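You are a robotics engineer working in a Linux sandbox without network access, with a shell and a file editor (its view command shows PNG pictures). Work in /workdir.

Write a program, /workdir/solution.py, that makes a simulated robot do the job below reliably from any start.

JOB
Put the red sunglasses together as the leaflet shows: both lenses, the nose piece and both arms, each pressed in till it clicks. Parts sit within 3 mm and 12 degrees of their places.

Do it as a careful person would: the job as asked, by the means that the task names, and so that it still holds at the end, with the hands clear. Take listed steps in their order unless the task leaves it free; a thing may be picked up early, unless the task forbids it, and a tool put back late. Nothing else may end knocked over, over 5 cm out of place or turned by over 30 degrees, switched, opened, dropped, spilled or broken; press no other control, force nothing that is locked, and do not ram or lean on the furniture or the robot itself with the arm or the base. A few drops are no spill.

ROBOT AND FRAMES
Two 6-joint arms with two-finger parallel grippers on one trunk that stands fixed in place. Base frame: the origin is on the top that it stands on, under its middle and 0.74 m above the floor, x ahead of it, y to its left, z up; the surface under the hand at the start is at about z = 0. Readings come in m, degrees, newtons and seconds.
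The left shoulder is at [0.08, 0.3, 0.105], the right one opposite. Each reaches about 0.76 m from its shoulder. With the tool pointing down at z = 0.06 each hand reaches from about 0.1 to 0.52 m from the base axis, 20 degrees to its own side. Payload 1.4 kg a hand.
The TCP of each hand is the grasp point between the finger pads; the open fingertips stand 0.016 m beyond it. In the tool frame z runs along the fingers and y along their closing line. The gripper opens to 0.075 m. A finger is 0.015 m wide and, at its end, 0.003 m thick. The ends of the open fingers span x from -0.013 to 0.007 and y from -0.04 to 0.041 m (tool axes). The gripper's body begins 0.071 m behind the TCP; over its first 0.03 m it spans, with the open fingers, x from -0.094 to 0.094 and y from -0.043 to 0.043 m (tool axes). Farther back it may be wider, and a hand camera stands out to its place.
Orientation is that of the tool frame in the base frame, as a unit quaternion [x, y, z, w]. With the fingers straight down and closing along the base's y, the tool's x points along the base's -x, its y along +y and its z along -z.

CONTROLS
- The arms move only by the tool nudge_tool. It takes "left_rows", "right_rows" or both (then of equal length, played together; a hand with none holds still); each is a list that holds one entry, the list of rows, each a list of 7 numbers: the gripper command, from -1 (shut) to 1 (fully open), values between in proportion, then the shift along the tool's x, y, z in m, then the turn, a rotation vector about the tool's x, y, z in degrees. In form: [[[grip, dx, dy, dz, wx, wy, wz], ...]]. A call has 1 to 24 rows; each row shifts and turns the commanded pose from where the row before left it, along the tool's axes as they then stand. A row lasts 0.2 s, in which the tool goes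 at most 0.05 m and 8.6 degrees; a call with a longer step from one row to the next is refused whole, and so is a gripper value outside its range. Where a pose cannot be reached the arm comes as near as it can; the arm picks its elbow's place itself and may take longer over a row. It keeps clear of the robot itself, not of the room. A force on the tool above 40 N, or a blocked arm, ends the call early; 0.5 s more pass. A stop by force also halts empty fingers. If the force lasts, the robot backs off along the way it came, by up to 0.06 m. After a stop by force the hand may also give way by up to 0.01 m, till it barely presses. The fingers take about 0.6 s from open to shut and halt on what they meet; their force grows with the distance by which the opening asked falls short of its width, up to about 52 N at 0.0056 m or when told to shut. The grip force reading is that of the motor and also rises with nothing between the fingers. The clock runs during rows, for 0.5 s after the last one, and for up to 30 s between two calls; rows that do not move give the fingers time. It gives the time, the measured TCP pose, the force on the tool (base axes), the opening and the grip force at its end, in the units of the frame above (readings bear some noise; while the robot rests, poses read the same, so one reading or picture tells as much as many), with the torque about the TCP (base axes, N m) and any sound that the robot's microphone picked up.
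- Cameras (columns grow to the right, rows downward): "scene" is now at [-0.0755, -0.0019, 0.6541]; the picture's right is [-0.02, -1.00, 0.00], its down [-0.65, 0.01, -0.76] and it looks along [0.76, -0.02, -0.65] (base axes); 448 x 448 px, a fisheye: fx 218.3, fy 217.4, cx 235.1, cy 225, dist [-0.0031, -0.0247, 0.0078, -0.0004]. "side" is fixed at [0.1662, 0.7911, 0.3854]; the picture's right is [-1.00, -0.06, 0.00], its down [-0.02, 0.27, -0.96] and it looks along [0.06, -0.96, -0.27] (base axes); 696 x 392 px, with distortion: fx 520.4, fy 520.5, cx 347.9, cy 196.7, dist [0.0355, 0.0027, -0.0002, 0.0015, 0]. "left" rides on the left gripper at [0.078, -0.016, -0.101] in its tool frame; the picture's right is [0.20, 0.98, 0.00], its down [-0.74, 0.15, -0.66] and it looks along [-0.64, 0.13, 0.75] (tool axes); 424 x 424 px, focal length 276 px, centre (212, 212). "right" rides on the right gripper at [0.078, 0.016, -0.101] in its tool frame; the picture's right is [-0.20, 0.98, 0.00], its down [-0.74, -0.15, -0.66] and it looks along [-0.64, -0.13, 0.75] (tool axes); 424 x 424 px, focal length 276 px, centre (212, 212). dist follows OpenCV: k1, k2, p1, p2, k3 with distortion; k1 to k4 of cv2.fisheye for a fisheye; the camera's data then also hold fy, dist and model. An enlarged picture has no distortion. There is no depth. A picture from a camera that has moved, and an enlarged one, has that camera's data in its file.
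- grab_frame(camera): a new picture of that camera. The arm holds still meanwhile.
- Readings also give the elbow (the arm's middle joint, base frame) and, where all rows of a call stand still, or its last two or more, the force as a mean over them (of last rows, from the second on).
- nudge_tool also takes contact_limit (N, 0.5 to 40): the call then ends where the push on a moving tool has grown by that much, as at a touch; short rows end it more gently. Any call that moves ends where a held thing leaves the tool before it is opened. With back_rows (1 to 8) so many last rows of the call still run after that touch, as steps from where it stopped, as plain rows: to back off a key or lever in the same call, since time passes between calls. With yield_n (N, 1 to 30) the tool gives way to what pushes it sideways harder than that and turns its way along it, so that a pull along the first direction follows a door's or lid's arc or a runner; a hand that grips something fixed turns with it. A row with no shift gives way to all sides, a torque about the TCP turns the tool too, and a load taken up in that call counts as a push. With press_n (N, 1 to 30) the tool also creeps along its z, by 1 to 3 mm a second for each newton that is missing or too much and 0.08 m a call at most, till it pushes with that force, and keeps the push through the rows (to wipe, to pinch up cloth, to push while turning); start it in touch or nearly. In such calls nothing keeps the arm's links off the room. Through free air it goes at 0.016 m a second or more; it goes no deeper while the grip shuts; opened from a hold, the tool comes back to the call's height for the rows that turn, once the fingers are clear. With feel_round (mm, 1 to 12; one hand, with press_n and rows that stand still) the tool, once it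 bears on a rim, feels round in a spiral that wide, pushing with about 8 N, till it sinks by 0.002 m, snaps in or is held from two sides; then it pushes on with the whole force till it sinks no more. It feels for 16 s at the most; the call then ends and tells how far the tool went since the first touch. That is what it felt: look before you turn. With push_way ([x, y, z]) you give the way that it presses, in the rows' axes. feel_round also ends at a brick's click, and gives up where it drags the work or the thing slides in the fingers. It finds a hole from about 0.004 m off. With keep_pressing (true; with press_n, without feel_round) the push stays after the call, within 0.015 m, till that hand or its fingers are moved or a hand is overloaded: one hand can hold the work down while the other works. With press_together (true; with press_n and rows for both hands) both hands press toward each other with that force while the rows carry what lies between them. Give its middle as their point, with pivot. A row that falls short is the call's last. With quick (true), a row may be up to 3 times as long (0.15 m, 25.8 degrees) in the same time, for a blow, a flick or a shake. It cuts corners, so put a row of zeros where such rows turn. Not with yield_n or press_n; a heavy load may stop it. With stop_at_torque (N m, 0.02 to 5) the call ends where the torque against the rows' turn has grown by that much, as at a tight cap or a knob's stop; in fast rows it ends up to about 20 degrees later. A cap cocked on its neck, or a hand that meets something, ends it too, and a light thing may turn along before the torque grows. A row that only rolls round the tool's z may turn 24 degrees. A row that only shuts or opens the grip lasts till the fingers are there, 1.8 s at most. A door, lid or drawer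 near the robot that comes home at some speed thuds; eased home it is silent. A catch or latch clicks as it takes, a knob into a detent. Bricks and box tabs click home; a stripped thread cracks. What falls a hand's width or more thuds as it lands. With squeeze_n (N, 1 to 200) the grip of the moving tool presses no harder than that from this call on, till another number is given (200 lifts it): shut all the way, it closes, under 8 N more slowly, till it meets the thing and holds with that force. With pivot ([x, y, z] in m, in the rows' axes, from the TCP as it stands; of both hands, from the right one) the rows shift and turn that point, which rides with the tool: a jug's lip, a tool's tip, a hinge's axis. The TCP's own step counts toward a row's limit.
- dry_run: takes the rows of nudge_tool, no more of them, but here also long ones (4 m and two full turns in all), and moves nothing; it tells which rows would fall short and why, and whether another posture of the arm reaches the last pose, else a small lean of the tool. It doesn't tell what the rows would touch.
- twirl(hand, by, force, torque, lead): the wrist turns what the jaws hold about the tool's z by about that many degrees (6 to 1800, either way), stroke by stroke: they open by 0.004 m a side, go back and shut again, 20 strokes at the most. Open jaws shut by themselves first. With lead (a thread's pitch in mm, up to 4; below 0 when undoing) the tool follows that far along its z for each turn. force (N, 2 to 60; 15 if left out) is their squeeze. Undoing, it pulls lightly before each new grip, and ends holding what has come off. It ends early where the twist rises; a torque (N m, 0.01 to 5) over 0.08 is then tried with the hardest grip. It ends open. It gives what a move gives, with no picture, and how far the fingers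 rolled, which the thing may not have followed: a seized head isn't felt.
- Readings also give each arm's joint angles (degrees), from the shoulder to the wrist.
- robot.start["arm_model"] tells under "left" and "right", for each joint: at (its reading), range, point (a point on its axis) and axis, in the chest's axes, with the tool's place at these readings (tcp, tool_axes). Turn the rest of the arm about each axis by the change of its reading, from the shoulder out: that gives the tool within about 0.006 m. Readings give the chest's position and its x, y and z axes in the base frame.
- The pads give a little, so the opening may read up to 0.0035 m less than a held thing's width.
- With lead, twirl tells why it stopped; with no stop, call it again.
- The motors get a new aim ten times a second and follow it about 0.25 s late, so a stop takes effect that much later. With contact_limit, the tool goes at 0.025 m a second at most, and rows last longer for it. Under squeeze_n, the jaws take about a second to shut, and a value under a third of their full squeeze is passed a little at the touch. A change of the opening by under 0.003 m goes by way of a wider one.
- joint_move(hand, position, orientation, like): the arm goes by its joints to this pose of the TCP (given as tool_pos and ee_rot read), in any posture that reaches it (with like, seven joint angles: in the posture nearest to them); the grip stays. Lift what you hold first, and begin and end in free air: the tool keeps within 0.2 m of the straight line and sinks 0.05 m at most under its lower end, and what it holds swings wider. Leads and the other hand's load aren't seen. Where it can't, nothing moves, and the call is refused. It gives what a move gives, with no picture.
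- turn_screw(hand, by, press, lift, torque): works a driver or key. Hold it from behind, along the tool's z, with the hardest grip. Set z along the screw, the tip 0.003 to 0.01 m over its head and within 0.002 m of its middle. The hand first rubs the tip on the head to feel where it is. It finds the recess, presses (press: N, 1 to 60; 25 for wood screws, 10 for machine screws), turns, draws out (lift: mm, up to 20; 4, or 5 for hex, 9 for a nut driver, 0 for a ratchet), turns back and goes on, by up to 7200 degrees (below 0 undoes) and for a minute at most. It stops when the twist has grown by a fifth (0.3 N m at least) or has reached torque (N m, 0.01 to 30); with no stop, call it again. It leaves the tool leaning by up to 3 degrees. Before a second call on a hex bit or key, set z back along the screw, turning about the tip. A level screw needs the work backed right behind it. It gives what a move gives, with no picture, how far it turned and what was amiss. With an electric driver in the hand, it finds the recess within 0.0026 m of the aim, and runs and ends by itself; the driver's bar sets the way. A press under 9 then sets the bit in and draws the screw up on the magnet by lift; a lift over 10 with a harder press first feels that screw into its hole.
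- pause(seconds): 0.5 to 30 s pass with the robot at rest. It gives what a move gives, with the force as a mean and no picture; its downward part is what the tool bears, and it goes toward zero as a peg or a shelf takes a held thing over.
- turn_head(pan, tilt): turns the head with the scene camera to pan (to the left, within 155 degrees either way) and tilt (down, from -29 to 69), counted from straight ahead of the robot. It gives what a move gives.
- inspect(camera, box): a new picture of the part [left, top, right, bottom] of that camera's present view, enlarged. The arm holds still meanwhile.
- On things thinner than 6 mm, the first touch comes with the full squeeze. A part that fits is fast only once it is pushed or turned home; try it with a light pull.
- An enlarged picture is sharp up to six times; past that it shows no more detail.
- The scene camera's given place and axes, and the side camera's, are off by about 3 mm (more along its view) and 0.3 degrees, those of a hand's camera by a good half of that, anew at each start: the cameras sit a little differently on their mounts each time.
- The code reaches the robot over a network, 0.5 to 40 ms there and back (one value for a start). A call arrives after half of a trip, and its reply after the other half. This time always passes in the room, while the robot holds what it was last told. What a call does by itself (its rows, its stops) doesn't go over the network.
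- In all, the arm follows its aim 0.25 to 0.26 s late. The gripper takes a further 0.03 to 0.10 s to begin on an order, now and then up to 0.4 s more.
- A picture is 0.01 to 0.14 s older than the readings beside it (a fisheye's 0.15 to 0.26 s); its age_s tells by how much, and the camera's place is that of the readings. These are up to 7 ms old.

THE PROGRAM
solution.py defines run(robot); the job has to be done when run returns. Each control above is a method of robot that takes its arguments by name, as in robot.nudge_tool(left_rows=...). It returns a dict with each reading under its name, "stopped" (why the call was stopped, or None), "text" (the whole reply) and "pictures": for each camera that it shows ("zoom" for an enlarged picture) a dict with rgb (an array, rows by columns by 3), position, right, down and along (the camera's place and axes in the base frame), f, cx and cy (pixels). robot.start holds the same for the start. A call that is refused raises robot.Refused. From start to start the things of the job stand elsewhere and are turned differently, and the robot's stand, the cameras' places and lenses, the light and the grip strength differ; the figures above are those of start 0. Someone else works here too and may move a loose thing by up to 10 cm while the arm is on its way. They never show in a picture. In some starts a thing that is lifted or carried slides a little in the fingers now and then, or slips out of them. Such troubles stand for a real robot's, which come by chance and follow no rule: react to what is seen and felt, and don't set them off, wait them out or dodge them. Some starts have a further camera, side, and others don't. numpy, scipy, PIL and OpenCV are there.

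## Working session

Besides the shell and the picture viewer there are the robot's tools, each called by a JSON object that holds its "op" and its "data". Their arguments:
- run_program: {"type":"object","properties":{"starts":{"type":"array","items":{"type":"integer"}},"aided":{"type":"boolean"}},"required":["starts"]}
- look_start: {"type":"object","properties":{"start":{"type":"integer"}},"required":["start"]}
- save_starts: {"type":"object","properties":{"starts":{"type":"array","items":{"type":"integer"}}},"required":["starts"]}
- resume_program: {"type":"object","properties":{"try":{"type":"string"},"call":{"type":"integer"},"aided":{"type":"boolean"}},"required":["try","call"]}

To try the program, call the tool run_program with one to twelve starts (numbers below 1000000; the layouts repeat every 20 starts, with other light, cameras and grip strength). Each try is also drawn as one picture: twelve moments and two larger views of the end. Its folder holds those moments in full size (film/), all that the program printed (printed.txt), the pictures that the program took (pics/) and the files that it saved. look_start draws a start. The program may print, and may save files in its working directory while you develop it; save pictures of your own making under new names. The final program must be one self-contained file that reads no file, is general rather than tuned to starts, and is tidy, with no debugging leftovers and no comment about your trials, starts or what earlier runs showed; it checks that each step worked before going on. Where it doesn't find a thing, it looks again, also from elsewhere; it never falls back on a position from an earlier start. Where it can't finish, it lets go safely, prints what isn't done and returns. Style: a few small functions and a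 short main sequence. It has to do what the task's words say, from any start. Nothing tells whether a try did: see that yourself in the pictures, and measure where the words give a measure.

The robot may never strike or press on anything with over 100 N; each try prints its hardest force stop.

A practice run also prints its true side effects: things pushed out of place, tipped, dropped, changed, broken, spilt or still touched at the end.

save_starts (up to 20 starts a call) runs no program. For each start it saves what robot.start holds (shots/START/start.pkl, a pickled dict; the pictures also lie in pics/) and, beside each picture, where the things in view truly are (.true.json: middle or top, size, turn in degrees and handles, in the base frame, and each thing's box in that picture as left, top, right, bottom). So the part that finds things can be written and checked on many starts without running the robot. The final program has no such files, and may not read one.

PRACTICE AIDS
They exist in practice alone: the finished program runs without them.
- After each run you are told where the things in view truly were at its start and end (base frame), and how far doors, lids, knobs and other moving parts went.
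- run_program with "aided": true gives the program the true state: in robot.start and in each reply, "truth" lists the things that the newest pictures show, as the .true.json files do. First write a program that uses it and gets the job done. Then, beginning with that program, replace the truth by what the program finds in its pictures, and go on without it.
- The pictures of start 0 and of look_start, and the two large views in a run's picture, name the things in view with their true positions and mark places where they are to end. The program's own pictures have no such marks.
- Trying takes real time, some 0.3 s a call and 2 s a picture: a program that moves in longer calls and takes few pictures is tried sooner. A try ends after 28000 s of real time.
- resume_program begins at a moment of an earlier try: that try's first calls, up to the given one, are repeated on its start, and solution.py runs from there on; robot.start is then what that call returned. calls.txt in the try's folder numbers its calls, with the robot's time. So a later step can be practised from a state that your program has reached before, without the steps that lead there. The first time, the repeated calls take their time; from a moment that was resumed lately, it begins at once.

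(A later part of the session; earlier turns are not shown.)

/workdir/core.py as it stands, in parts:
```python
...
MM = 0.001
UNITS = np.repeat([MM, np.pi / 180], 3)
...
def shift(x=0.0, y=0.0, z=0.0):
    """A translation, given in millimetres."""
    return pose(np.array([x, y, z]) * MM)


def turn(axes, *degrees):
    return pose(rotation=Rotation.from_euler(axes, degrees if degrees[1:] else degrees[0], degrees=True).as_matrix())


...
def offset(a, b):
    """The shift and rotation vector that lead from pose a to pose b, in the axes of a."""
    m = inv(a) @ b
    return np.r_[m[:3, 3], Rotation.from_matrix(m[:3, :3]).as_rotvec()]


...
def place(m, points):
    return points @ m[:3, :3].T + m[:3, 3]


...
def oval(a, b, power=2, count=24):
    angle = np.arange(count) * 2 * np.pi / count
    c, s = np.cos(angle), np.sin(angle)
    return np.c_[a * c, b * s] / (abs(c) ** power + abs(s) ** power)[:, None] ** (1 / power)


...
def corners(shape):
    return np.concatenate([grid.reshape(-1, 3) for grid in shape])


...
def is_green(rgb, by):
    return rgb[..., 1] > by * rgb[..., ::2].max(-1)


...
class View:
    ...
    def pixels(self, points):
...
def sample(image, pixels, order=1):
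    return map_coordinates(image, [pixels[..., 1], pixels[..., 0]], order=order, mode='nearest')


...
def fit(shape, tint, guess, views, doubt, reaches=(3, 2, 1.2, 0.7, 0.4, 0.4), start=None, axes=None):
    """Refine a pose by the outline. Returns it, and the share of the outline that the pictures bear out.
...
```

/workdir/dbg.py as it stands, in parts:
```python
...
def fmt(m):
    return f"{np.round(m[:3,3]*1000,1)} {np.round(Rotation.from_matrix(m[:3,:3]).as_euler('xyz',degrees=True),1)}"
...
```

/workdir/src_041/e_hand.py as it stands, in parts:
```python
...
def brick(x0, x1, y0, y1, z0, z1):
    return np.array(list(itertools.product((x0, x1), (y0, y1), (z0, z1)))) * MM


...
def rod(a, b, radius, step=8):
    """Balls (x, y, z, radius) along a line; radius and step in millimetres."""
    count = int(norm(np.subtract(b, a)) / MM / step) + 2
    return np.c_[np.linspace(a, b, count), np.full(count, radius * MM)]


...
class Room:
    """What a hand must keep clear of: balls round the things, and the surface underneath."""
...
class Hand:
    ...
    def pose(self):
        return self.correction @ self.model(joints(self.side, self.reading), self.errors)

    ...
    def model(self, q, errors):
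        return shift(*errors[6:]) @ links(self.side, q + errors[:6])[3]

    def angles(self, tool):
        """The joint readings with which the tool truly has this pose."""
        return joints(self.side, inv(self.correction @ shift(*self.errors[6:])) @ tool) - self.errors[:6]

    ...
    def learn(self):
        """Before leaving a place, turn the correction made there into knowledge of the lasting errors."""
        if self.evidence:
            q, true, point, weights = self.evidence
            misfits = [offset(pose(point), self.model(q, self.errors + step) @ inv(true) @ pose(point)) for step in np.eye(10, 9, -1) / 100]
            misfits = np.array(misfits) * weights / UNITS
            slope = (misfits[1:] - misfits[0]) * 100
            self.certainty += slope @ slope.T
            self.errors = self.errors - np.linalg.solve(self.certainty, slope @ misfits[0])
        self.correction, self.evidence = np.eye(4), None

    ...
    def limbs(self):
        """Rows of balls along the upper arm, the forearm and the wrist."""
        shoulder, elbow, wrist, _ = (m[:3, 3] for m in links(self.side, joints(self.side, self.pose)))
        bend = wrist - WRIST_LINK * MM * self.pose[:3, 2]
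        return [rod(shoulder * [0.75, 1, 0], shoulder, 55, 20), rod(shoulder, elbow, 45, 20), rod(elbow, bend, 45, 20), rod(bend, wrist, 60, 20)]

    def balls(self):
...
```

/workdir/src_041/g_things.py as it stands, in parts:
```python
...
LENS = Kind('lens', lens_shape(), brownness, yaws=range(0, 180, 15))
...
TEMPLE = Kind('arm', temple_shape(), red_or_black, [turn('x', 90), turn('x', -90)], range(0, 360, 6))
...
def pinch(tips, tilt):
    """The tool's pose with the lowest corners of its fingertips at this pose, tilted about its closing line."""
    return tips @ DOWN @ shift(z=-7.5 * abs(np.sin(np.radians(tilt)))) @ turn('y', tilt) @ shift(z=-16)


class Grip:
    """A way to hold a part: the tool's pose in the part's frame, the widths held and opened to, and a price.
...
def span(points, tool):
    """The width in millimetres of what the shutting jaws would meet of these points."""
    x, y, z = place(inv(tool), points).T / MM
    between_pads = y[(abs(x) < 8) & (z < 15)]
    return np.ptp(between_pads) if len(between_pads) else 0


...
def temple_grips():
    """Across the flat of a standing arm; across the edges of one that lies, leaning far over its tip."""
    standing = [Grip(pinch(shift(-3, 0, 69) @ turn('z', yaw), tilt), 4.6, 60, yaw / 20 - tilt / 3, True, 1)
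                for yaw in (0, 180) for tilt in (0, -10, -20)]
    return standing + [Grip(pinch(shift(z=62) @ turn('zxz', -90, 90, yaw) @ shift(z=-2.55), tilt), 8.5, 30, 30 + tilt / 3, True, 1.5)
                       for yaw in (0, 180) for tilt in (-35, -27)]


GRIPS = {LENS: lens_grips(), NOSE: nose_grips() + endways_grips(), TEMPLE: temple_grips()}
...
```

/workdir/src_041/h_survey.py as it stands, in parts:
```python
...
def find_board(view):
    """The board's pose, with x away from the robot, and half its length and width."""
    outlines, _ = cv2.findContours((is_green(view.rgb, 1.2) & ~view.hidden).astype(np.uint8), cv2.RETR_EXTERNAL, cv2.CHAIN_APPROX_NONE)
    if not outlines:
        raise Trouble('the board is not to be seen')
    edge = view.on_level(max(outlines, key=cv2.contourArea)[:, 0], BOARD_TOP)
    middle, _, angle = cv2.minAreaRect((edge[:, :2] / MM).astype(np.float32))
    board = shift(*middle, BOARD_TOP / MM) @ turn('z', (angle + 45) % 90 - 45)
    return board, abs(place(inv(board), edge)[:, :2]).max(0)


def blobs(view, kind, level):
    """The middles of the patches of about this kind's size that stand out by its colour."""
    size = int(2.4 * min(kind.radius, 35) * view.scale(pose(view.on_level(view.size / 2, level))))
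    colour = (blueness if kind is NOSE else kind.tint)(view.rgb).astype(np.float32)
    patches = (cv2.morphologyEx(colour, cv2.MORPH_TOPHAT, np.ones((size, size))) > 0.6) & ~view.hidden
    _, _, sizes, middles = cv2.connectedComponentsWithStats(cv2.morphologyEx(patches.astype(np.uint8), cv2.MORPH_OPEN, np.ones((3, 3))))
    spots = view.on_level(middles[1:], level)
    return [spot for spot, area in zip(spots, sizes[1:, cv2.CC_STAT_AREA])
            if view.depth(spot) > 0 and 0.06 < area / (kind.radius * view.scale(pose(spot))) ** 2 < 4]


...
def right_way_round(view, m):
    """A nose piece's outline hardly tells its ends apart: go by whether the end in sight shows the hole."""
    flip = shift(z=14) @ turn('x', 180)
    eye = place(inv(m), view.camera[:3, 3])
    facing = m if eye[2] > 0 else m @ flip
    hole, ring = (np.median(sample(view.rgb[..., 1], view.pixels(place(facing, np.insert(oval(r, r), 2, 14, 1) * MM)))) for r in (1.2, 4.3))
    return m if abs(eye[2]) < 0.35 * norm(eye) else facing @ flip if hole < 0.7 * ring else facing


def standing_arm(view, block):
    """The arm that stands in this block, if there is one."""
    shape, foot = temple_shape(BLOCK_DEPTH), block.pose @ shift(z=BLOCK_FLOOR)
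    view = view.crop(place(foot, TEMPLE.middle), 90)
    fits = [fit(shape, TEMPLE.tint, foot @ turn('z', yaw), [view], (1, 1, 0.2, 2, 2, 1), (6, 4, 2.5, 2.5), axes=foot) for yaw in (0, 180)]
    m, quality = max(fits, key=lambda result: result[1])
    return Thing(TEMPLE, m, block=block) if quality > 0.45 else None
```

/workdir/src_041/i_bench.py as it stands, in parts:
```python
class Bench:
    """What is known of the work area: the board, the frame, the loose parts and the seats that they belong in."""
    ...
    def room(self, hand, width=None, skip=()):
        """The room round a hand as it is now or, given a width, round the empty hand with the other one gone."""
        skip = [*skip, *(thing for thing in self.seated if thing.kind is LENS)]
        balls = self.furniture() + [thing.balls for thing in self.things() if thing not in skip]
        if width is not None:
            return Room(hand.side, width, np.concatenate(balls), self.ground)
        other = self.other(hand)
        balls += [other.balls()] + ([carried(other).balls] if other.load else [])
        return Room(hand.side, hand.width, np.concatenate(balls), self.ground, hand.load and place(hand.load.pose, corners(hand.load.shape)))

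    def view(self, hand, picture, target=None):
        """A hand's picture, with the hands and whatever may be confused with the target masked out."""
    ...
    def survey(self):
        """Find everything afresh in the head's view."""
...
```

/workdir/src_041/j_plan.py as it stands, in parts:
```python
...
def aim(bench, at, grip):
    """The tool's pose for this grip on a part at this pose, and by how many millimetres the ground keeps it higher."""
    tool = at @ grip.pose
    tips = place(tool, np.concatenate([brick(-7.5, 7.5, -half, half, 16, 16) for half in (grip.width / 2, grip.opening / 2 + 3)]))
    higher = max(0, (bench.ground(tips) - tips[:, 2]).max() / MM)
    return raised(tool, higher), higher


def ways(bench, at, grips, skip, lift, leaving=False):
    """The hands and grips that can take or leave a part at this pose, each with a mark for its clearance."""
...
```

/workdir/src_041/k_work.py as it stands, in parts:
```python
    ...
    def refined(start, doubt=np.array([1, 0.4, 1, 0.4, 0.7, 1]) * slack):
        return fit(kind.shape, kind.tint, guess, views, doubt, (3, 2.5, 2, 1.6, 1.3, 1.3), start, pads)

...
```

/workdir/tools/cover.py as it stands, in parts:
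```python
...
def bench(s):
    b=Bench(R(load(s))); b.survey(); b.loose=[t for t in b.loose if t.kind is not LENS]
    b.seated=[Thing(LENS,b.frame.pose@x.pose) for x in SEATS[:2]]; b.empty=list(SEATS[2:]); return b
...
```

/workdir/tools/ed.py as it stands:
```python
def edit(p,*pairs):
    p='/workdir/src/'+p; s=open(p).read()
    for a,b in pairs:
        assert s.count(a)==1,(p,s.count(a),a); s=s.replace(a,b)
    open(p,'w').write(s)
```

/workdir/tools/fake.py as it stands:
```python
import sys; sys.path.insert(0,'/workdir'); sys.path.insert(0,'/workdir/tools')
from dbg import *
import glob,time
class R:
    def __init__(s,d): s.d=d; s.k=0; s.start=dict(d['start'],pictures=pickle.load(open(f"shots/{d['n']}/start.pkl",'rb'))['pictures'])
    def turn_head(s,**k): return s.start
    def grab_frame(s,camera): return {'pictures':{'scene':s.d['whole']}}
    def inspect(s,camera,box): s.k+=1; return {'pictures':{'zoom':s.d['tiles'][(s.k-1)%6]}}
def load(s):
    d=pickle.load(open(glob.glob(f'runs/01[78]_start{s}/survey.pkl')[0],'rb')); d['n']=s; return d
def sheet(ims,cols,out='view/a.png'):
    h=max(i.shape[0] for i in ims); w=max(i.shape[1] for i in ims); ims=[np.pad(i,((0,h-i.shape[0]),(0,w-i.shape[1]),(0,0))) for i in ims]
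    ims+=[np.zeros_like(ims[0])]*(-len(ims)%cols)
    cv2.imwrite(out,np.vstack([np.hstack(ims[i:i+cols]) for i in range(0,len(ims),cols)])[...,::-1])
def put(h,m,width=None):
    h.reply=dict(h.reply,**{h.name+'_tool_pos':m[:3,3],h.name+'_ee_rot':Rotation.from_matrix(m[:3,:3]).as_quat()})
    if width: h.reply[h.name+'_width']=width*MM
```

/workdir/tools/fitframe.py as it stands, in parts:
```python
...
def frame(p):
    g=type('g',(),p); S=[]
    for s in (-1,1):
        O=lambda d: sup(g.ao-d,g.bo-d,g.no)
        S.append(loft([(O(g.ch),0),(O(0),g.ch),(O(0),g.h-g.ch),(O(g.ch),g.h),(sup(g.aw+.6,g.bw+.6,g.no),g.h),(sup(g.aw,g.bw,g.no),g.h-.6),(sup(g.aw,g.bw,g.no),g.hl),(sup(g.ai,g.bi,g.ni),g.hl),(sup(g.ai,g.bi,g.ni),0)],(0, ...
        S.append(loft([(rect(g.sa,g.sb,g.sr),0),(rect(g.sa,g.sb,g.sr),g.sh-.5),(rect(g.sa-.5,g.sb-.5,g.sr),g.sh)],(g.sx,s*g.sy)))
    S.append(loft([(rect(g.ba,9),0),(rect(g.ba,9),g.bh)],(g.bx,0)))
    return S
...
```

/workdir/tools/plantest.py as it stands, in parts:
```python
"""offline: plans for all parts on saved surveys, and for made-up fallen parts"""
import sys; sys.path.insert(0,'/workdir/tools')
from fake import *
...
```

```bash
cd /workdir && cat src/j_plan.py src/k_work.py
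```

```text
# ---------------------------------------------------------------- planning

LIFT = {LENS: 25, NOSE: 25, TEMPLE: 37}
Plan = namedtuple('Plan', 'hand grip skew stop')


def aim(bench, at, grip):
    """The tool's pose for this grip on a part at this pose, and by how many millimetres the ground keeps it higher."""
    tool = at @ grip.pose
    tips = place(tool, np.concatenate([brick(-7.5, 7.5, -half, half, 16, 16) for half in (grip.width / 2, grip.opening / 2 + 3)]))
    higher = max(0, (bench.ground(tips) - tips[:, 2]).max() / MM)
    return raised(tool, higher), higher


def ways(bench, at, grips, skip, lift, leaving=False):
    """The hands and grips that can take or leave a part at this pose, each with a mark for its clearance."""
    marks, grips = {}, [grip for grip in grips if (at @ (grip.roll if leaving else np.eye(4)) @ grip.pose)[2, 2] < -0.4]
    for hand, opening in itertools.product(bench.hands, {grip.opening for grip in grips}):
        room = bench.room(hand, opening, skip)
        for grip in (grip for grip in grips if grip.opening == opening):
            tool, higher = aim(bench, at @ grip.roll if leaving else at, grip)
            tools = [raised(tool, lift * share) for share in (0, 0.5, 1)]
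            if higher < grip.give and room.height(tool) > -1 and all(hand.reaches(tool, 3) for tool in tools):
                gap = min(map(room.gap, tools))
                if gap > 2:
                    marks[hand, grip] = -60 / min(gap, 20) - 4 * higher - 30 * norm(at[:2, 3] - [0.06, 0.3 * hand.side])
    return marks


def free_spots(bench, thing):
    """Poses in which to set a part down, on a clear patch of the board to either side of the frame."""
    others = np.concatenate([other.points for other in bench.things() if other is not thing])[::5, :2]

    def appeal(spot):
        return min(norm(others - spot[:2, 3], axis=1).min() / MM, thing.kind.radius + 50) - 0.15 * apart(spot, bench.frame.pose)[0]

    patches = [max((bench.board @ shift(x, y * side) for x in range(-120, 121, 20) for y in range(20, 241, 20)), key=appeal)
               for side in (1, -1)]
    rests = thing.kind.rests[:1 if thing.pose[2, 2] > 0.5 else None]
    return [patch @ turn('z', yaw) @ rest for rest in rests for patch in patches for yaw in range(0, 360, 30)]


def first_grips(bench, thing):
    """The ways to take a part as it lies, as (mark, hand and grip, skew)."""
    grips, takes = GRIPS[thing.kind], []
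    level = thing.kind is LENS or (thing.pose[2, 2] > 0 and not thing.leans)
    for skew in {skew for grip in grips for skew in grip.skews if level or not skew}:
        at, some = thing.as_gripped @ turn('z', skew), [grip for grip in grips if skew in grip.skews]
        for way, mark in ways(bench, at, some, [thing], LIFT[thing.kind]).items():
            price = way[1].price + 25 * abs(np.sin(np.radians(skew))) + 30 * bench.misses.count((way[1], skew))
            if span(place(thing.pose, corners(thing.kind.shape)), aim(bench, at, way[1])[0]) > way[1].width - 2 or thing.kind is not LENS:
                takes.append((mark - price, way, skew))
    return takes


def plan(bench, thing, seat):
    """How to take a part for its seat; stop is where to set it down first, if no one grip will do."""
    kind, grips, takes, stops = thing.kind, GRIPS[thing.kind], first_grips(bench, thing), None
    low = [thing, bench.frame] + [other for other in bench.seated if other.kind is NOSE]
    finals = ways(bench, bench.frame.pose @ seat.pose @ shift(z=seat.entry), [grip for grip in grips if grip.final], low, seat.clear[2])
    onward = {way: (mark, None) for way, mark in finals.items()}
    for _ in range(5 if takes else 0):
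        options = [(mark + onward[way][0], Plan(*way, skew, onward[way][1])) for mark, way, skew in takes if way in onward]
        if options and (stops or not (kind is LENS and thing.leans)):
            return max(options, key=lambda option: option[0])[1]
        stops = stops or [(spot, *(ways(bench, spot, grips, [thing], LIFT[kind], leaving) for leaving in (True, False)))
                          for spot in free_spots(bench, thing)]
        onward = farther_back(onward, stops)
    raise Trouble(f'no way to take the {seat.name}')


def farther_back(onward, stops):
    """The grips that lead on to these by one more stop on the board."""
    more = {}
    for spot, leaves, takes in stops:
        rest = [takes[way] + onward[way][0] - way[1].price for way in takes if way in onward]
        for way, mark in leaves.items() if rest else []:
            if way not in more or mark + max(rest) > more[way][0]:
                more[way] = mark + max(rest), spot
    return more


def viewpoints(hand, room, points, margin, across, steep):
    """Poses that give the hand's camera the points in plain sight, the best first.

    across: a camera to differ from; steep: the weight given to a view from above."""
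    target, options = points.mean(0), []
    balls = room.balls[(room.balls[:, 2] > target[2] + 8 * MM) & (norm(room.balls[:, None, :3] - points, axis=2).min(1) > 6 * MM)]
    line = -hand.mount[:3, 3] / norm(hand.mount[:3, 3])
    for bearing, tilt, distance, drop in itertools.product(range(0, 360, 15), (-25, -10, 10), (80, 130, 190, 260, 320), (0, 40)):
        tool = pose(target) @ turn('yz', tilt, bearing) @ DOWN @ shift(*-distance * line) @ shift(z=drop)
        if hand.reaches(tool, 5) and room.free(tool) > margin:
            eye = (tool @ hand.mount)[:3, 3]
            mark = in_sight(eye, points, balls) - distance / 1500 - apart(hand.pose, tool)[0] / 2000
            mark += steep * (eye - target)[2] / norm(eye - target)
            if across is not None:
                mark += norm(np.cross(eye - target, across - target)) / norm(eye - target) / norm(across - target)
            options.append((mark, tool))
    return [tool for _, tool in sorted(options, key=lambda option: -option[0])]


def in_sight(eye, points, balls):
    """The share of the points that no ball hides from the eye."""
    rays, towards = points - eye, balls[:, :3] - eye
    along = np.clip(towards @ rays.T / (rays ** 2).sum(1), 0, 1)
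    misses = norm(towards[:, None] - along[..., None] * rays, axis=2) - balls[:, 3:]
    return np.mean(misses.min(0, initial=1) > 2 * MM)


# ---------------------------------------------------------------- looking with the hands

def go_and_watch(bench, hand, points, margin=18, across=None, steep=0):
    hand.learn()
    room = bench.room(hand)
    room.balls = np.r_[room.balls, balls_on(points, np.eye(4))]
    for tool in viewpoints(hand, room, thinned(points, 12), margin, across, steep)[:6]:
        with suppress(Trouble):
            route = plan_route(hand, tool, room, margin)
            break
    else:
        raise Trouble(f'no place for the {hand.name} hand to look from')
    follow(hand, route)


def sight_frame(bench, hand, reach, also=np.empty((0, 3))):
    """Correct a hand's pose by the frame, which may show up to reach millimetres off. Returns the picture."""
    frame = bench.frame
    picture = hand.look(np.r_[frame.points, also], reach)
    for reach in sorted({reach, 4}, reverse=True):
        view, lean = bench.view(hand, picture, frame), 0.6 + reach / 25
        start = slide(frame.shape, redness, [frame.pose], [view], reach)[0]
        seen, quality = fit(frame.shape, redness, frame.pose, [view], (reach, reach, reach, lean, lean, 3), (5, 3, 2, 1.2, 0.7, 0.5), start)
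        if quality < 0.55:
            raise Trouble('the frame is not where it was')
        hand.correct(frame.pose @ inv(seen), frame.middle, turned=True)
    return picture


def sight_thing(bench, hand, thing, reach):
    """Correct a hand's position by a thing that shows up to reach millimetres off, and the thing's attitude.

    Returns whether it showed."""
    thing = thing.block or thing
    view = bench.view(hand, hand.look(thing.points, reach + 3), thing)
    start = slide(thing.shape, thing.tint, [thing.pose], [view], reach)[0]
    seen, quality = fit(thing.shape, thing.tint, thing.pose, [view], (reach, reach, reach, thing.lean, thing.lean, 8), start=start)
    if quality > 0.6:
        error = pose(thing.middle - place(seen, thing.kind.middle))
        hand.correct(error, thing.middle)
        thing.pose = error @ (right_way_round(view, seen) if thing.kind is NOSE else seen)
    return quality > 0.6


def sight_load(bench, hand, reach):
    """Measure where the load is in relation to the frame. Returns whether it showed well enough.

    A lens is large enough for one camera to tell its distance; for the other parts the free hand watches from the side."""
    kind = hand.load.kind
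    lookers = [hand] if kind is LENS else [hand, bench.other(hand)]
    pictures = [sight_frame(bench, each, reach, lower_part(carried(hand))) for each in lookers]
    views = [bench.view(each, picture, hand.load) for each, picture in zip(lookers, pictures)]
    seen, quality = find_in_jaws(kind, carried(hand).pose, views, hand.pose @ shift(z=10), reach / 7)
    if quality > 0.5:
        hand.load.pose = inv(hand.pose) @ seen
    return quality > 0.5


def find_in_jaws(kind, guess, views, pads, slack):
    """Refine a held part's pose: by about slack millimetres, unless the views show that it has slid or swung between the pads."""
    def refined(start, doubt=np.array([1, 0.4, 1, 0.4, 0.7, 1]) * slack):
        return fit(kind.shape, kind.tint, guess, views, doubt, (3, 2.5, 2, 1.6, 1.3, 1.3), start, pads)

    seen, quality = refined(guess)
    if quality > 0.9:
        return seen, quality
    swung = [pads @ turn('y', angle) @ inv(pads) @ guess for angle in range(-24, 25, 4)]
    starts = [seen] + slide(kind.shape, kind.tint, swung, views, 12, pads[:3, [0, 2]])[:3]
    other, better = max((refined(start, (5, 1, 5, 1, 8, 3)) for start in starts), key=lambda result: result[1])
    if better < quality + 0.08:
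        return seen, quality
    return (other, better) if norm(place(other, kind.points) - place(guess, kind.points), axis=1).max() > 3.5 * MM else refined(other)


def lower_part(thing):
    points = thing.points
    return points[points[:, 2] < points[:, 2].min() + 55 * MM]


def look_closely(bench, hand, points):
    """Add to the loose parts those that the hand's camera shows round the points."""
    if norm(points.mean(0) - bench.frame.middle) < 0.1:
        sight_frame(bench, hand, 15)
    bench.gather(bench.view(hand, hand.look(points, 20)), close=True)


def search(bench, kind):
    """Look with the hands for parts that the head is not sure of: at the doubtful places first, then all over the board."""
    patches = [place(bench.board @ shift(x, y), brick(-55, 55, -55, 55, 0, 0)) for y in (0, 130, -130, 260, -260) for x in (80, -60, -200)]
    done = []
    while bench.missing(kind):
        hint = next((thing for thing in bench.hints if thing.kind is kind and not near(thing.middle, done, 25)), None)
        if not (hint or patches):
            raise Trouble(f'no {kind.name} is to be seen')
        points = hint.points if hint else patches.pop(0)
        hand, eye = bench.hands[int(points[:, 1].mean() < 0)], None
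        for each in bench.hands:
            if each is not hand or each.grip < 1:
                park(bench, each)
        for _ in range(2 if hint else 1):
            with suppress(Trouble):
                if bench.missing(kind):
                    go_and_watch(bench, hand, points, across=eye, steep=2)
                    eye = hand.camera[:3, 3]
                    look_closely(bench, hand, points)
        done += [hint] * bool(hint)


# ---------------------------------------------------------------- the steps

def park(bench, hand):
    travel(hand, hand.model(hand.home, hand.errors), bench.room(hand))
    if not hand.load and hand.grip < 1:
        hand.jaws(75)


def hover(bench, thing, how):
    """Bring the hand over a part. Returns whether it lies as was thought."""
    hand, expected = how.hand, thing.pose
    above = raised(aim(bench, thing.as_gripped @ turn('z', how.skew), how.grip)[0], 25)
    park(bench, bench.other(hand))
    hand.jaws(how.grip.opening)
    if bench.room(hand, skip=[thing]).gap(above) < 12:
        go_and_watch(bench, hand, thing.points)
        sight_thing(bench, hand, thing, 14)
    travel(hand, above, bench.room(hand))
    if sight_thing(bench, hand, thing, 14):
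        return apart(expected, thing.pose)[1] < 6
    bench.loose.remove(thing)
    look_closely(bench, hand, thing.points)
    if bench.missing(thing.kind):
        raise Trouble(f'the {thing.kind.name} is not where it was')
    return False


def take(bench, thing, how):
    """Pick up the part under the hand and lift it clear."""
    kind, hand, grip, skew = thing.kind, how.hand, how.grip, turn('z', how.skew)
    for height in (12, 3, 0):
        hand.settle(raised(aim(bench, thing.as_gripped @ skew, grip)[0], height), 5)
        if not sight_thing(bench, hand, thing, 4):
            raise Trouble(f'the {kind.name} is not where it was')
    hand.settle(aim(bench, thing.as_gripped @ skew, grip)[0], 5)
    hand.jaws(0, squeeze_n=SQUEEZE[kind])
    if abs(hand.width - grip.width) > 2.5:
        bench.misses.append((grip, how.skew))
        raise Trouble(f'the {kind.name} was not caught')
    bench.loose.remove(thing)
    hand.load, hand.hold, hand.origin = Thing(kind, inv(hand.pose) @ thing.as_gripped @ skew), grip, thing
    hand.rise(LIFT[kind])


def let_go(hand):
    """Open the jaws and rise from the part."""
    hand.load = None
    hand.jaws(hand.hold.width + 9)
    hand.rise(22)
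    hand.jaws(hand.hold.opening)


def set_down(bench, hand, there):
    """Put the load down so that it becomes this thing."""
    tool = there.pose @ hand.hold.roll @ inv(hand.load.pose)
    travel(hand, shift(z=LIFT[there.kind]) @ tool, bench.room(hand))
    if there.block and not sight_thing(bench, hand, there, 12):
        raise Trouble('the block is not to be seen')
    hand.settle(shift(z=BLOCK_DEPTH + 3 if there.block else 10) @ tool, 4)
    hand.press(3)
    bench.loose.append(there)
    let_go(hand)


def come_down(hand, tool):
    """Go to a nearby pose from above, and always from the same side, so that the joints' play is taken up alike."""
    sideways = np.cross([0, 0, 1], tool[:3, 3] - [0.06, 0.3 * hand.side, 0])
    path = [shift(*sideways / norm(sideways) * aside) @ shift(z=up) @ tool for aside, up in ((0, 5), (4, 8), (2, 6), (0, 4), (0, 2), (0, 0))]
    hand.trace(between(hand.pose, path[0], 5, 3) + path[1:])


def line_up(bench, hand, seat):
    """Measure the load well over its seat, then bring it just short of it."""
    goal = target = bench.frame.pose @ seat.pose @ shift(z=seat.entry + 1.5)
    if not sight_load(bench, hand, 15):
        raise Trouble(f'the {seat.name} is not to be seen in the hand')
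    for attempt in range(12):
        come_down(hand, target @ inv(hand.load.pose))
        sight_load(bench, hand, 4)
        error = offset(goal, carried(hand).pose) / UNITS
        if norm(error[:2]) < seat.play * (0.45 + 0.05 * attempt) and abs(error[2]) < 1.4 and norm(error[3:]) < 2:
            return
        target = goal @ shift(*error[:3] * (0.4 if norm(error[:3]) < 2.5 else 0))
    raise Trouble(f'the {seat.name} could not be lined up')


def clicks(hand, force):
    hand.press(force)
    return 'snap' in hand.heard or 'click' in hand.heard


def plug_in(bench, hand, seat):
    """Press a nose piece or an arm home while holding it."""
    goal = bench.frame.pose @ seat.pose
    go_and_watch(bench, bench.other(hand), lower_part(Thing(seat.kind, goal @ shift(z=seat.entry))), across=hand.camera[:3, 3])
    for _ in range(4):
        line_up(bench, hand, seat)
        hand.move(shift(z=-4) @ hand.pose, 1.01)
        for force in (5, 8, 12, 16):
            if clicks(hand, force):
                return
            sight_load(bench, hand, 4)
            if offset(goal, carried(hand).pose)[2] / MM > seat.entry - 2:
                break
        hand.rise(seat.entry)
        hand.move(goal @ shift(*seat.clear) @ inv(hand.load.pose), 4)
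    raise Trouble(f'the {seat.name} does not go in')


def lay_in(bench, hand, seat):
    """Lay a lens in its rim."""
    line_up(bench, hand, seat)
    hand.move(shift(z=-1.5) @ hand.pose, 1)
    let_go(hand)


def press_lens(bench, hand, seat):
    """Press the lens that lies in a rim home with the shut fingers."""
    above = min((bench.frame.pose @ seat.pose @ shift(z=22) @ grip.pose for grip in GRIPS[LENS][:2]), key=lambda tool: abs(hand.angles(tool)[5]))
    hand.jaws(0)
    travel(hand, above, bench.room(hand))
    sight_frame(bench, hand, 10)
    hand.settle(shift(z=-12) @ above, 5, within=1)
    if not any(clicks(hand, force) for force in (5, 8, 12)):
        bench.misses.append(seat)
        raise Trouble(f'the {seat.name} does not go in')


def fetch(bench, seat):
    """Get a part for this seat into a hand, in a grip that lets it be fitted. Returns the hand."""
    goal = bench.frame.pose @ seat.pose
    for _ in range(8):
        search(bench, seat.kind)
        thing = min((thing for thing in bench.loose if thing.kind is seat.kind), key=lambda thing: norm(thing.middle - goal[:3, 3]))
        if seat.kind is LENS and near(goal[:3, 3], [thing], 4) and bench.misses[-1:] != [seat]:
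            bench.loose.remove(thing)
            return bench.hands[int(goal[1, 3] < bench.frame.middle[1])]
        how = plan(bench, thing, seat)
        if hover(bench, thing, how):
            take(bench, thing, how)
            if how.stop is None:
                return how.hand
            set_down(bench, how.hand, Thing(seat.kind, how.stop))
            if thing.pose[2, 2] < 0.5 and seat.kind is NOSE:
                bench.hints = [bench.loose.pop()]
    raise Trouble(f'the {seat.name} could not be turned round')


def fit_part(bench, seat):
    hand = next((hand for hand in bench.hands if hand.load), None) or fetch(bench, seat)
    goal, hand.heard = bench.frame.pose @ seat.pose, ''
    park(bench, bench.other(hand))
    if hand.load:
        travel(hand, goal @ shift(*seat.clear) @ inv(hand.load.pose), bench.room(hand))
        sight_frame(bench, hand, 20)
        (lay_in if seat.kind is LENS else plug_in)(bench, hand, seat)
    if seat.kind is LENS:
        press_lens(bench, hand, seat)
    bench.seated.append(Thing(seat.kind, goal))
    bench.empty.remove(seat)
    if hand.load:
        let_go(hand)
    else:
        hand.rise(25)


def back_off(bench):
    """Rise from the work and clear the head's view."""
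    for hand in bench.hands:
        if not hand.load and hand.grip == -1 and hand.width > 1:
            hand.jaws(hand.width + 9)
        if bench.room(hand).free(hand.pose) < 12:
            hand.rise(22)
    for hand in sorted(bench.hands, key=lambda hand: apart(hand.pose, hand.model(hand.home, hand.errors))[0]):
        park(bench, hand)


def get_bearings(bench):
    """Find everything, and let each hand learn by the frame where it truly is."""
    if bench.frame:
        back_off(bench)
    bench.survey()
    for hand in (hand for hand in bench.hands if not hand.errors.any()):
        park(bench, bench.other(hand))
        hand.find_mount()
        go_and_watch(bench, hand, bench.frame.points, 30)
        sight_frame(bench, hand, 40)
        hand.learn()


def finish(bench):
    """Put back what is still held, and take the hands away."""
    for hand in bench.hands:
        with suppress(Trouble, bench.robot.Refused):
            if hand.load:
                back_off(bench)
                set_down(bench, hand, hand.origin)
    with suppress(Trouble, bench.robot.Refused):
        if bench.frame:
            back_off(bench)


def run(robot):
    bench = Bench(robot)
    for _ in range(10):
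        try:
            get_bearings(bench)
            while bench.empty:
                fit_part(bench, bench.empty[0])
            break
        except (Trouble, robot.Refused) as trouble:
            print(f'Setback: {trouble}.')
    finish(bench)
    print('Not fitted: ' + ', '.join(seat.name for seat in bench.empty) if bench.empty else 'All five parts have clicked in.')
```

```bash
cd /workdir && cat tools/ed.py && awk 'length > 132 {print FILENAME": "FNR": "length}' src/*.py
```

```text
def edit(p,*pairs):
    p='/workdir/src/'+p; s=open(p).read()
    for a,b in pairs:
        assert s.count(a)==1,(p,s.count(a),a); s=s.replace(a,b)
    open(p,'w').write(s)
src/e_hand.py: 121: 140
src/e_hand.py: 191: 145
src/g_things.py: 152: 133
src/h_survey.py: 25: 135
src/h_survey.py: 39: 136
src/h_survey.py: 73: 140
src/h_survey.py: 81: 138
src/i_bench.py: 52: 141
src/j_plan.py: 53: 138
src/j_plan.py: 62: 136
src/k_work.py: 25: 140
src/k_work.py: 74: 134
src/k_work.py: 91: 139
src/k_work.py: 178: 141
src/k_work.py: 229: 145
```

```bash
cd /workdir && cat dev.py && cat tools/wrapper.py && cat /tmp/sol_drop.py
```

```text
"""Development wrapper: runs core with tracing."""
import sys,time,traceback
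sys.path.insert(0,'/workdir')
import core
from dbg import *
S=dict(n=0,robot=None,calls=0,t=0)
_fit=core.fit
def fit(shape,tint,guess,views,doubt,*a,**k):
    m,q=_fit(shape,tint,guess,views,doubt,*a,**k); who=sys._getframe(1)
    name=who.f_code.co_name
    if name=='recognise' and who.f_locals.get('close'): S['close']=views
    if name=='refined' and sys._getframe(2).f_code.co_name=='find_in_jaws': name='sight_load'; who=sys._getframe(3)
    if name.startswith(('sight','check')):
        S['n']+=1; h=who.f_locals.get('hand'); tag=f"{S['n']:03d}_{name[6:]}"
        if name!='sight_frame' or q<.75 or doubt[0]>4: print(f"   {tag} {h.name[0]} q{q:.2f}",off(guess,m))
        if name!='sight_frame' or q<.75 or doubt[0]>4:
            ims=[]
            for v in views:
                im=overlay(v,[(shape,m)],1); im[v.hidden]=im[v.hidden]*.75+[0,0,50]; ims.append(im)
            cv2.imwrite(tag+'.jpg',np.hstack(ims)[...,::-1])
        if name=='sight_thing' and shape is NOSE.shape: pickle.dump((views[0].picture,views[0].camera,views[0].gain,np.packbits(views[0].hidden),guess,m,q,doubt),open(tag+'.pkl','wb'))
    return m,q
core.fit=fit
_rec=core.recognise
def recognise(view,kind,spot,level,close):
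    m,q=_rec(view,kind,spot,level,close)
    if close:
        S['n']+=1; tag=f"{S['n']:03d}_close"; print(f"   {tag} {kind.name} q{q:.2f} {fmt(m)}"); cv2.imwrite(tag+'.jpg',overlay(view,[(kind.shape,m)],1)[...,::-1])
    return m,q
core.recognise=recognise
def trace(name,after=None):
    f=getattr(core,name)
    def g(*a,**k):
        h=next((x for x in a if isinstance(x,Hand)),None)
        if not after: print(f"[{S['calls']} t{S['t']:.0f}] {name}",h.name if h else '',*[x.name for x in a if isinstance(x,Seat)])
        r=f(*a,**k)
        if after: print(f"[{S['calls']} t{S['t']:.0f}] {name}",after(r,h,a))
        return r
    setattr(core,name,g)
for n in ('fit_part','set_down','back_off','hover'): trace(n)
_take=core.take
def take_(b,thing,how):
    try: _take(b,thing,how)
    except Trouble: print(f'   take failed: width {how.hand.width:.1f} want {how.grip.width:.1f}'); raise
take_.__name__='take'; core.take=take_
trace('plan',lambda p,h,a:f"{p.hand.name} grip {GRIPS[a[1].kind].index(p.grip)} skew {p.skew} at {fmt(a[1].pose)} stop {p.stop is not None and fmt(p.stop)}")
trace('look_closely',lambda r,h,a:'; '.join(f"{t.kind.name} {fmt(t.pose)}" for t in a[0].loose if not t.block))
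trace('take',lambda r,h,a:f"w {a[2].hand.width:.1f} held {off(inv(a[2].hand.hold.pose),a[2].hand.load.pose)}")
trace('go_and_watch',lambda r,h,a:f"{h.name} {fmt(h.pose)}")
trace('clicks',lambda r,h,a:f"{a[1]} {r} {h.heard} F {h.reply[h.name+'_ft_force']} {fmt(h.pose)}")
def seen(r,h,a):
    b=a[0]; return f'{r} err '+off(b.frame.pose@b.empty[0].pose,carried(h).pose)+' held '+off(inv(h.hold.pose),h.load.pose)
trace('sight_load',seen)
_route=core.plan_route
def route(hand,goal,room,margin):
    try: return _route(hand,goal,room,margin)
    except Trouble:
        print('   no route',hand.name,fmt(hand.pose),'->',fmt(goal),'gap',round(room.gap(hand.pose)),round(room.gap(goal)),'height',round(room.height(hand.pose)),'reach',hand.reaches(hand.pose),hand.reaches(goal),np.round(hand.angles(hand.pose)))
        dump('noroute'); raise
core.plan_route=route
def dump(name,**extra):
    b=S['bench']; d=dict(board=b.board,half=b.half,lists={k:[(t.kind.name,t.pose,t.lean,b.fixtures.index(t.block) if t.block else None) for t in v] for k,v in dict(frame=[b.frame],fixtures=b.fixtures,loose=b.loose,seated=b.seated,hints=b.hints).items()},empty=[s.name for s in b.empty],
        hands=[{k:v for k,v in vars(h).items() if k not in ('robot','load','hold','origin','reply','lost')}|dict(reply={k:v for k,v in h.reply.items() if k!='pictures'},load=h.load and (h.load.kind.name,h.load.pose)) for h in b.hands])
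    pickle.dump(d|dict(extra=extra),open(name+'.pkl','wb'))
def undump(path):
    d=pickle.load(open(path,'rb')); K={k.name:k for k in (FRAME,BLOCK,STAND,LENS,NOSE,TEMPLE)}; b=Bench.__new__(Bench); b.board,b.half,b.misses=d['board'],d['half'],[]
    for k,v in d['lists'].items(): setattr(b,k,[Thing(K[n],p,l,None if i is None else b.fixtures[i]) for n,p,l,i in v])
    b.extra=d.get('extra'); b.frame=b.frame[0]; b.empty=[s for s in SEATS if s.name in d['empty']]; b.hands=[]
    for v in d['hands']:
        h=Hand.__new__(Hand); vars(h).update(v); h.lost=None; h.load=h.load and Thing(K[h.load[0]],h.load[1]); b.hands.append(h)
    return b
_view=Bench.view; PICS={}
def view_(b,h,p,t=None): PICS[h.name]=p; return _view(b,h,p,t)
Bench.view=view_
_sl=core.sight_load
def sl(b,h,reach,*a):
    before=h.load.pose; r=_sl(b,h,reach,*a); dump(f"load_{h.load.kind.name[:4]}_{S['n']:03d}",pics=dict(PICS),hand=h.name,before=before,hold=h.hold.pose,reach=reach); return r
core.sight_load=sl
_plan=core.plan
def plan_(b,t,s):
    try: return _plan(b,t,s)
    except Trouble: dump('noplan'); raise
core.plan=plan_
_survey=Bench.survey
def survey(b):
    S['bench']=b; _survey(b); print(f"[{S['calls']}] survey",'; '.join(f"{t.kind.name} {np.round(t.pose[:3,3]*1000)} {heading(t.pose):.0f}" for t in [b.frame]+b.loose),'hints',[(t.kind.name,np.round(t.middle*1000)) for t in b.hints])
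Bench.survey=survey
_correct=Hand.correct; LOG=[]
def correct(h,e,*a,**k):
    _correct(h,e,*a,**k); fr=sys._getframe(1); LOG.append((h.side,h.reading,h.pose,fr.f_code.co_name,fr.f_locals.get('quality'),fr.f_locals.get('reach'),h.mount,getattr(fr.f_locals.get('thing'),'kind',FRAME).name))
Hand.correct=correct
class Spy:
    def __init__(s,r): s.r=r; s.start=r.start; s.Refused=r.Refused
    def __getattr__(s,n):
        f=getattr(s.r,n)
        def g(**k):
            r=f(**k); S['calls']+=1; S['t']=r.get('t',S['t'])
            extra=[l for l in r['text'].split('\n') if l.startswith('heard') or 'out of reach' in l]
            if r.get('stopped') or extra: print(f"[{S['calls']}] !!",n,r.get('stopped'),extra,r.get('left_ft_force'),r.get('right_ft_force'))
            return r
        return g
def run(robot):
    t=time.process_time()
    try: core.run(Spy(robot))
    except Exception: print(traceback.format_exc()[-900:])
    pickle.dump(LOG,open('sync.pkl','wb'))
    print('calls',S['calls'],'t',S['t'],'cpu',round(time.process_time()-t))
def dropping(seats,least,most,stop=True,tilt=0,seed=0,up=(0,15)):
    """practice only: let one part fall once, least..most mm short of its seat"""
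    def go(robot):
        rng=np.random.default_rng(int(robot.start['pictures']['scene']['rgb'].sum())+seed)
        name=seats[rng.integers(len(seats))]; todo=[name]; f,tk=core.fit_part,core.take
        def fp(b,s):
            f(b,s)
            if s.name==name and stop: print('All five: stopping after',name); b.empty.clear()
        def take(b,thing,how):
            tk(b,thing,how); seat=b.empty[0]; h=how.hand
            if seat.name in todo and how.stop is None:
                todo.clear(); goal=b.frame.pose@seat.pose; d=(thing.middle-goal[:3,3])*[1,1,0]
                d=d/norm(d)*rng.uniform(least,most)+rng.normal(0,5,3)*[1,1,0]
                at=shift(*d)@shift(z=seat.clear[2]+rng.uniform(*up))@goal@turn('zxy',rng.normal(0,8),*rng.uniform(-tilt,tilt+1e-6,2))
                core.travel(h,at@inv(h.load.pose),b.room(h)); print('DROPPED',name,off(goal,carried(h).pose))
                h.lost=Thing(h.load.kind,pose((*h.pose[:2,3],BOARD_TOP))@h.load.kind.rests[0]); h.load=None; h.jaws(h.width+10); h.jaws(0); raise Trouble('practice drop')
        core.fit_part,core.take=fp,take; quiet(robot)
    return go
def quiet(robot):
    import contextlib,io
    with open('log.txt','w',buffering=1) as f, contextlib.redirect_stdout(f): run(robot)
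    L=open('log.txt').read().split('\n')
    print('\n'.join([l[:110] for l in L if l.startswith(('Setback','Not fit','calls','DROPPED')) and 'practice' not in l or 'Error' in l or 'Trouble:' in l][-7:]))
import sys; sys.path.insert(0,'/workdir')
from dev import quiet as run
import sys; sys.path.insert(0,'/workdir')
from dev import dropping
run=dropping(['nose piece'],0,60,tilt=15,up=(-8,5))
```

```bash
cd /workdir && cat > /tmp/e1.py <<'EOF'
import sys; sys.path.insert(0,'/workdir/tools')
from ed import edit
edit('k_work.py',
("abs(error[2]) < 1.4","error[2] < 1.6"),
("""        seen, quality = fit(frame.shape, redness, frame.pose, [view], (reach, reach, reach, lean, lean, 3), (5, 3, 2, 1.2, 0.7, 0.5), start)
""","""        doubt = (reach, reach, reach, lean, lean, 3)
        seen, quality = fit(frame.shape, redness, frame.pose, [view], doubt, (5, 3, 2, 1.2, 0.7, 0.5), start)
"""),
("""    return (other, better) if norm(place(other, kind.points) - place(guess, kind.points), axis=1).max() > 3.5 * MM else refined(other)
""","""    slid = norm(place(other, kind.points) - place(guess, kind.points), axis=1).max() > 3.5 * MM
    return (other, better) if slid else refined(other)
"""),
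("""    patches = [place(bench.board @ shift(x, y), brick(-55, 55, -55, 55, 0, 0)) for y in (0, 130, -130, 260, -260) for x in (80, -60, -200)]
    done = []
""","""    square, done = brick(-55, 55, -55, 55, 0, 0), []
    patches = [place(bench.board @ shift(x, y), square) for y in (0, 130, -130, 260, -260) for x in (80, -60, -200)]
"""),
("""    path = [shift(*sideways / norm(sideways) * aside) @ shift(z=up) @ tool for aside, up in ((0, 5), (4, 8), (2, 6), (0, 4), (0, 2), (0, 0))]
""","""    path = [shift(*sideways / norm(sideways) * aside) @ shift(z=up) @ tool
            for aside, up in ((0, 5), (4, 8), (2, 6), (0, 4), (0, 2), (0, 0))]
"""),
("""    above = min((bench.frame.pose @ seat.pose @ shift(z=22) @ grip.pose for grip in GRIPS[LENS][:2]), key=lambda tool: abs(hand.angles(tool)[5]))
""","""    either_way = [bench.frame.pose @ seat.pose @ shift(z=22) @ grip.pose for grip in GRIPS[LENS][:2]]
    above = min(either_way, key=lambda tool: abs(hand.angles(tool)[5]))
"""))
edit('e_hand.py',
("""            misfits = [offset(pose(point), self.model(q, self.errors + step) @ inv(true) @ pose(point)) for step in np.eye(10, 9, -1) / 100]
            misfits = np.array(misfits) * weights / UNITS
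""","""            tools = [self.model(q, self.errors + step) for step in np.eye(10, 9, -1) / 100]
            misfits = np.array([offset(pose(point), tool @ inv(true) @ pose(point)) for tool in tools]) * weights / UNITS
"""),
("""        return [rod(shoulder * [0.75, 1, 0], shoulder, 55, 20), rod(shoulder, elbow, 45, 20), rod(elbow, bend, 45, 20), rod(bend, wrist, 60, 20)]
""","""        chain = [shoulder * [0.75, 1, 0], shoulder, elbow, bend, wrist]
        return [rod(a, b, radius, 20) for a, b, radius in zip(chain, chain[1:], (55, 45, 45, 60))]
"""))
edit('g_things.py',
("""    return standing + [Grip(pinch(shift(z=62) @ turn('zxz', -90, 90, yaw) @ shift(z=-2.55), tilt), 8.5, 30, 30 + tilt / 3, True, 1.5)
                       for yaw in (0, 180) for tilt in (-35, -27)]
""","""    lying = [Grip(pinch(shift(z=62) @ turn('zxz', -90, 90, yaw) @ shift(z=-2.55), tilt), 8.5, 30, 30 + tilt / 3, True, 1.5)
             for yaw in (0, 180) for tilt in (-35, -27)]
    return standing + lying
"""))
edit('h_survey.py',
("""    outlines, _ = cv2.findContours((is_green(view.rgb, 1.2) & ~view.hidden).astype(np.uint8), cv2.RETR_EXTERNAL, cv2.CHAIN_APPROX_NONE)
""","""    green = is_green(view.rgb, 1.2) & ~view.hidden
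    outlines, _ = cv2.findContours(green.astype(np.uint8), cv2.RETR_EXTERNAL, cv2.CHAIN_APPROX_NONE)
"""),
("""    _, _, sizes, middles = cv2.connectedComponentsWithStats(cv2.morphologyEx(patches.astype(np.uint8), cv2.MORPH_OPEN, np.ones((3, 3))))
""","""    patches = cv2.morphologyEx(patches.astype(np.uint8), cv2.MORPH_OPEN, np.ones((3, 3)))
    _, _, sizes, middles = cv2.connectedComponentsWithStats(patches)
"""),
("""    hole, ring = (np.median(sample(view.rgb[..., 1], view.pixels(place(facing, np.insert(oval(r, r), 2, 14, 1) * MM)))) for r in (1.2, 4.3))
""","""    circles = [place(facing, np.insert(oval(r, r), 2, 14, 1) * MM) for r in (1.2, 4.3)]
    hole, ring = (np.median(sample(view.rgb[..., 1], view.pixels(circle))) for circle in circles)
"""),
("""    fits = [fit(shape, TEMPLE.tint, foot @ turn('z', yaw), [view], (1, 1, 0.2, 2, 2, 1), (6, 4, 2.5, 2.5), axes=foot) for yaw in (0, 180)]
""","""    fits = [fit(shape, TEMPLE.tint, foot @ turn('z', yaw), [view], (1, 1, 0.2, 2, 2, 1), (6, 4, 2.5, 2.5), axes=foot)
            for yaw in (0, 180)]
"""))
edit('i_bench.py',
("""        return Room(hand.side, hand.width, np.concatenate(balls), self.ground, hand.load and place(hand.load.pose, corners(hand.load.shape)))
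""","""        load = hand.load and place(hand.load.pose, corners(hand.load.shape))
        return Room(hand.side, hand.width, np.concatenate(balls), self.ground, load)
"""))
edit('j_plan.py',
("""            price = way[1].price + 25 * abs(np.sin(np.radians(skew))) + 30 * bench.misses.count((way[1], skew))
            if span(place(thing.pose, corners(thing.kind.shape)), aim(bench, at, way[1])[0]) > way[1].width - 2 or thing.kind is not LENS:
                takes.append((mark - price, way, skew))
    return takes
""","""            _, grip = way
            price = grip.price + 25 * abs(np.sin(np.radians(skew))) + 30 * bench.misses.count((grip, skew))
            if thing.kind is not LENS or spans_lens(thing, grip, aim(bench, at, grip)[0]):
                takes.append((mark - price, way, skew))
    return takes
"""),
("""def first_grips(bench, thing):
""","""def spans_lens(lens, grip, tool):
    \"\"\"Whether the pads reach down to both edges of a lens, which may lean.\"\"\"
    return span(place(lens.pose, corners(lens.shape)), tool) > grip.width - 2


def first_grips(bench, thing):
"""),
("""    finals = ways(bench, bench.frame.pose @ seat.pose @ shift(z=seat.entry), [grip for grip in grips if grip.final], low, seat.clear[2])
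""","""    mouth = bench.frame.pose @ seat.pose @ shift(z=seat.entry)
    finals = ways(bench, mouth, [grip for grip in grips if grip.final], low, seat.clear[2])
"""))
EOF
python3 /tmp/e1.py && sh tools/build.sh && python3 tools/lint.py; python3 -c "import core; print(len(core.GRIPS[core.NOSE]))"; python3 tools/plantest.py 0 3 11 | tail -20; awk 'length > 132' core.py | wc -l; wc -l core.py
```

```text
undefined set()
unused set()
unused attrs set()
lines 1500 long 0
76
0 l g1 s0  (0s) | r g0 s0  (0s) | r g2 s-12  (0s) | l g0 s0  (0s) | r g0 s0  (0s)
3 l g1 s0  (0s) | r g0 s0  (0s) | NONE (0s) | l g0 s0  (0s) | r g1 s0  (0s)
11 l g1 s0  (0s) | r g0 s0  (0s) | l g46 s0 stop (14s) | l g0 s0  (0s) | r g0 s0  (0s)
0
1500 core.py
```

```bash
cd /workdir && cat tools/plantest.py
```

```text
"""offline: plans for all parts on saved surveys, and for made-up fallen parts"""
import sys; sys.path.insert(0,'/workdir/tools')
from fake import *
def show(b,t,seat):
    t0=time.time()
    try: p=plan(b,t,seat); r=f"{p.hand.name[0]} g{GRIPS[t.kind].index(p.grip)} s{p.skew} {'stop' if p.stop is not None else ''}"
    except Trouble as e: r='NONE'
    return f"{r} ({time.time()-t0:.0f}s)"
if __name__=='__main__':
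  for s in map(int,sys.argv[1:]):
    b=Bench(R(load(s))); b.survey(); out=[]
    for seat in SEATS:
        c=[t for t in b.loose+b.hints if t.kind is seat.kind]; goal=b.frame.pose@seat.pose
        t=min(c,key=lambda t:norm(t.middle-goal[:3,3])); out.append(show(b,t,seat))
        if t in b.loose: b.loose.remove(t)
        b.seated.append(Thing(seat.kind,goal))
    print(s,' | '.join(out))
```

```bash
cd /workdir && cat > /tmp/t3.py <<'EOF'
import sys; sys.path.insert(0,'/workdir/tools')
from fake import *
from dbg import fmt
b=Bench(R(load(3))); b.survey()
for t in b.loose: print('loose',t.kind.name,fmt(t.pose))
for t in b.hints: print('hint',t.kind.name,fmt(t.pose))
print(fmt(b.frame.pose))
EOF
python3 /tmp/t3.py
```

```text
loose arm [360.6 -75.4  12. ] [-1.5 -0.5 -0.6]
loose arm [361.8 207.5  12. ] [-1.3 -0.4  0.2]
loose lens [249.3 217.3  22. ] [ 0.   0.  -0.9]
loose lens [247.8 -84.4  22. ] [-0.  -0.1  0.1]
hint nose piece [  40.  -270.6    6.3] [ 90.    6.7 -90.1]
hint nose piece [68.1 63.4  6.3] [-90.    6.7 131.8]
hint nose piece [ 42.8 267.    6.3] [-90.    6.7  88.9]
hint nose piece [ 29.9 339.3   6.3] [-90.    6.7 -91.6]
hint nose piece [ 82.6 255.6   6.3] [-90.    6.7 -88.1]
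hint nose piece [  72.3 -205.1    6.3] [-90.    6.7 179.8]
[280.   66.7   8.1] [ 0.1 -0.1 -0.2]
```

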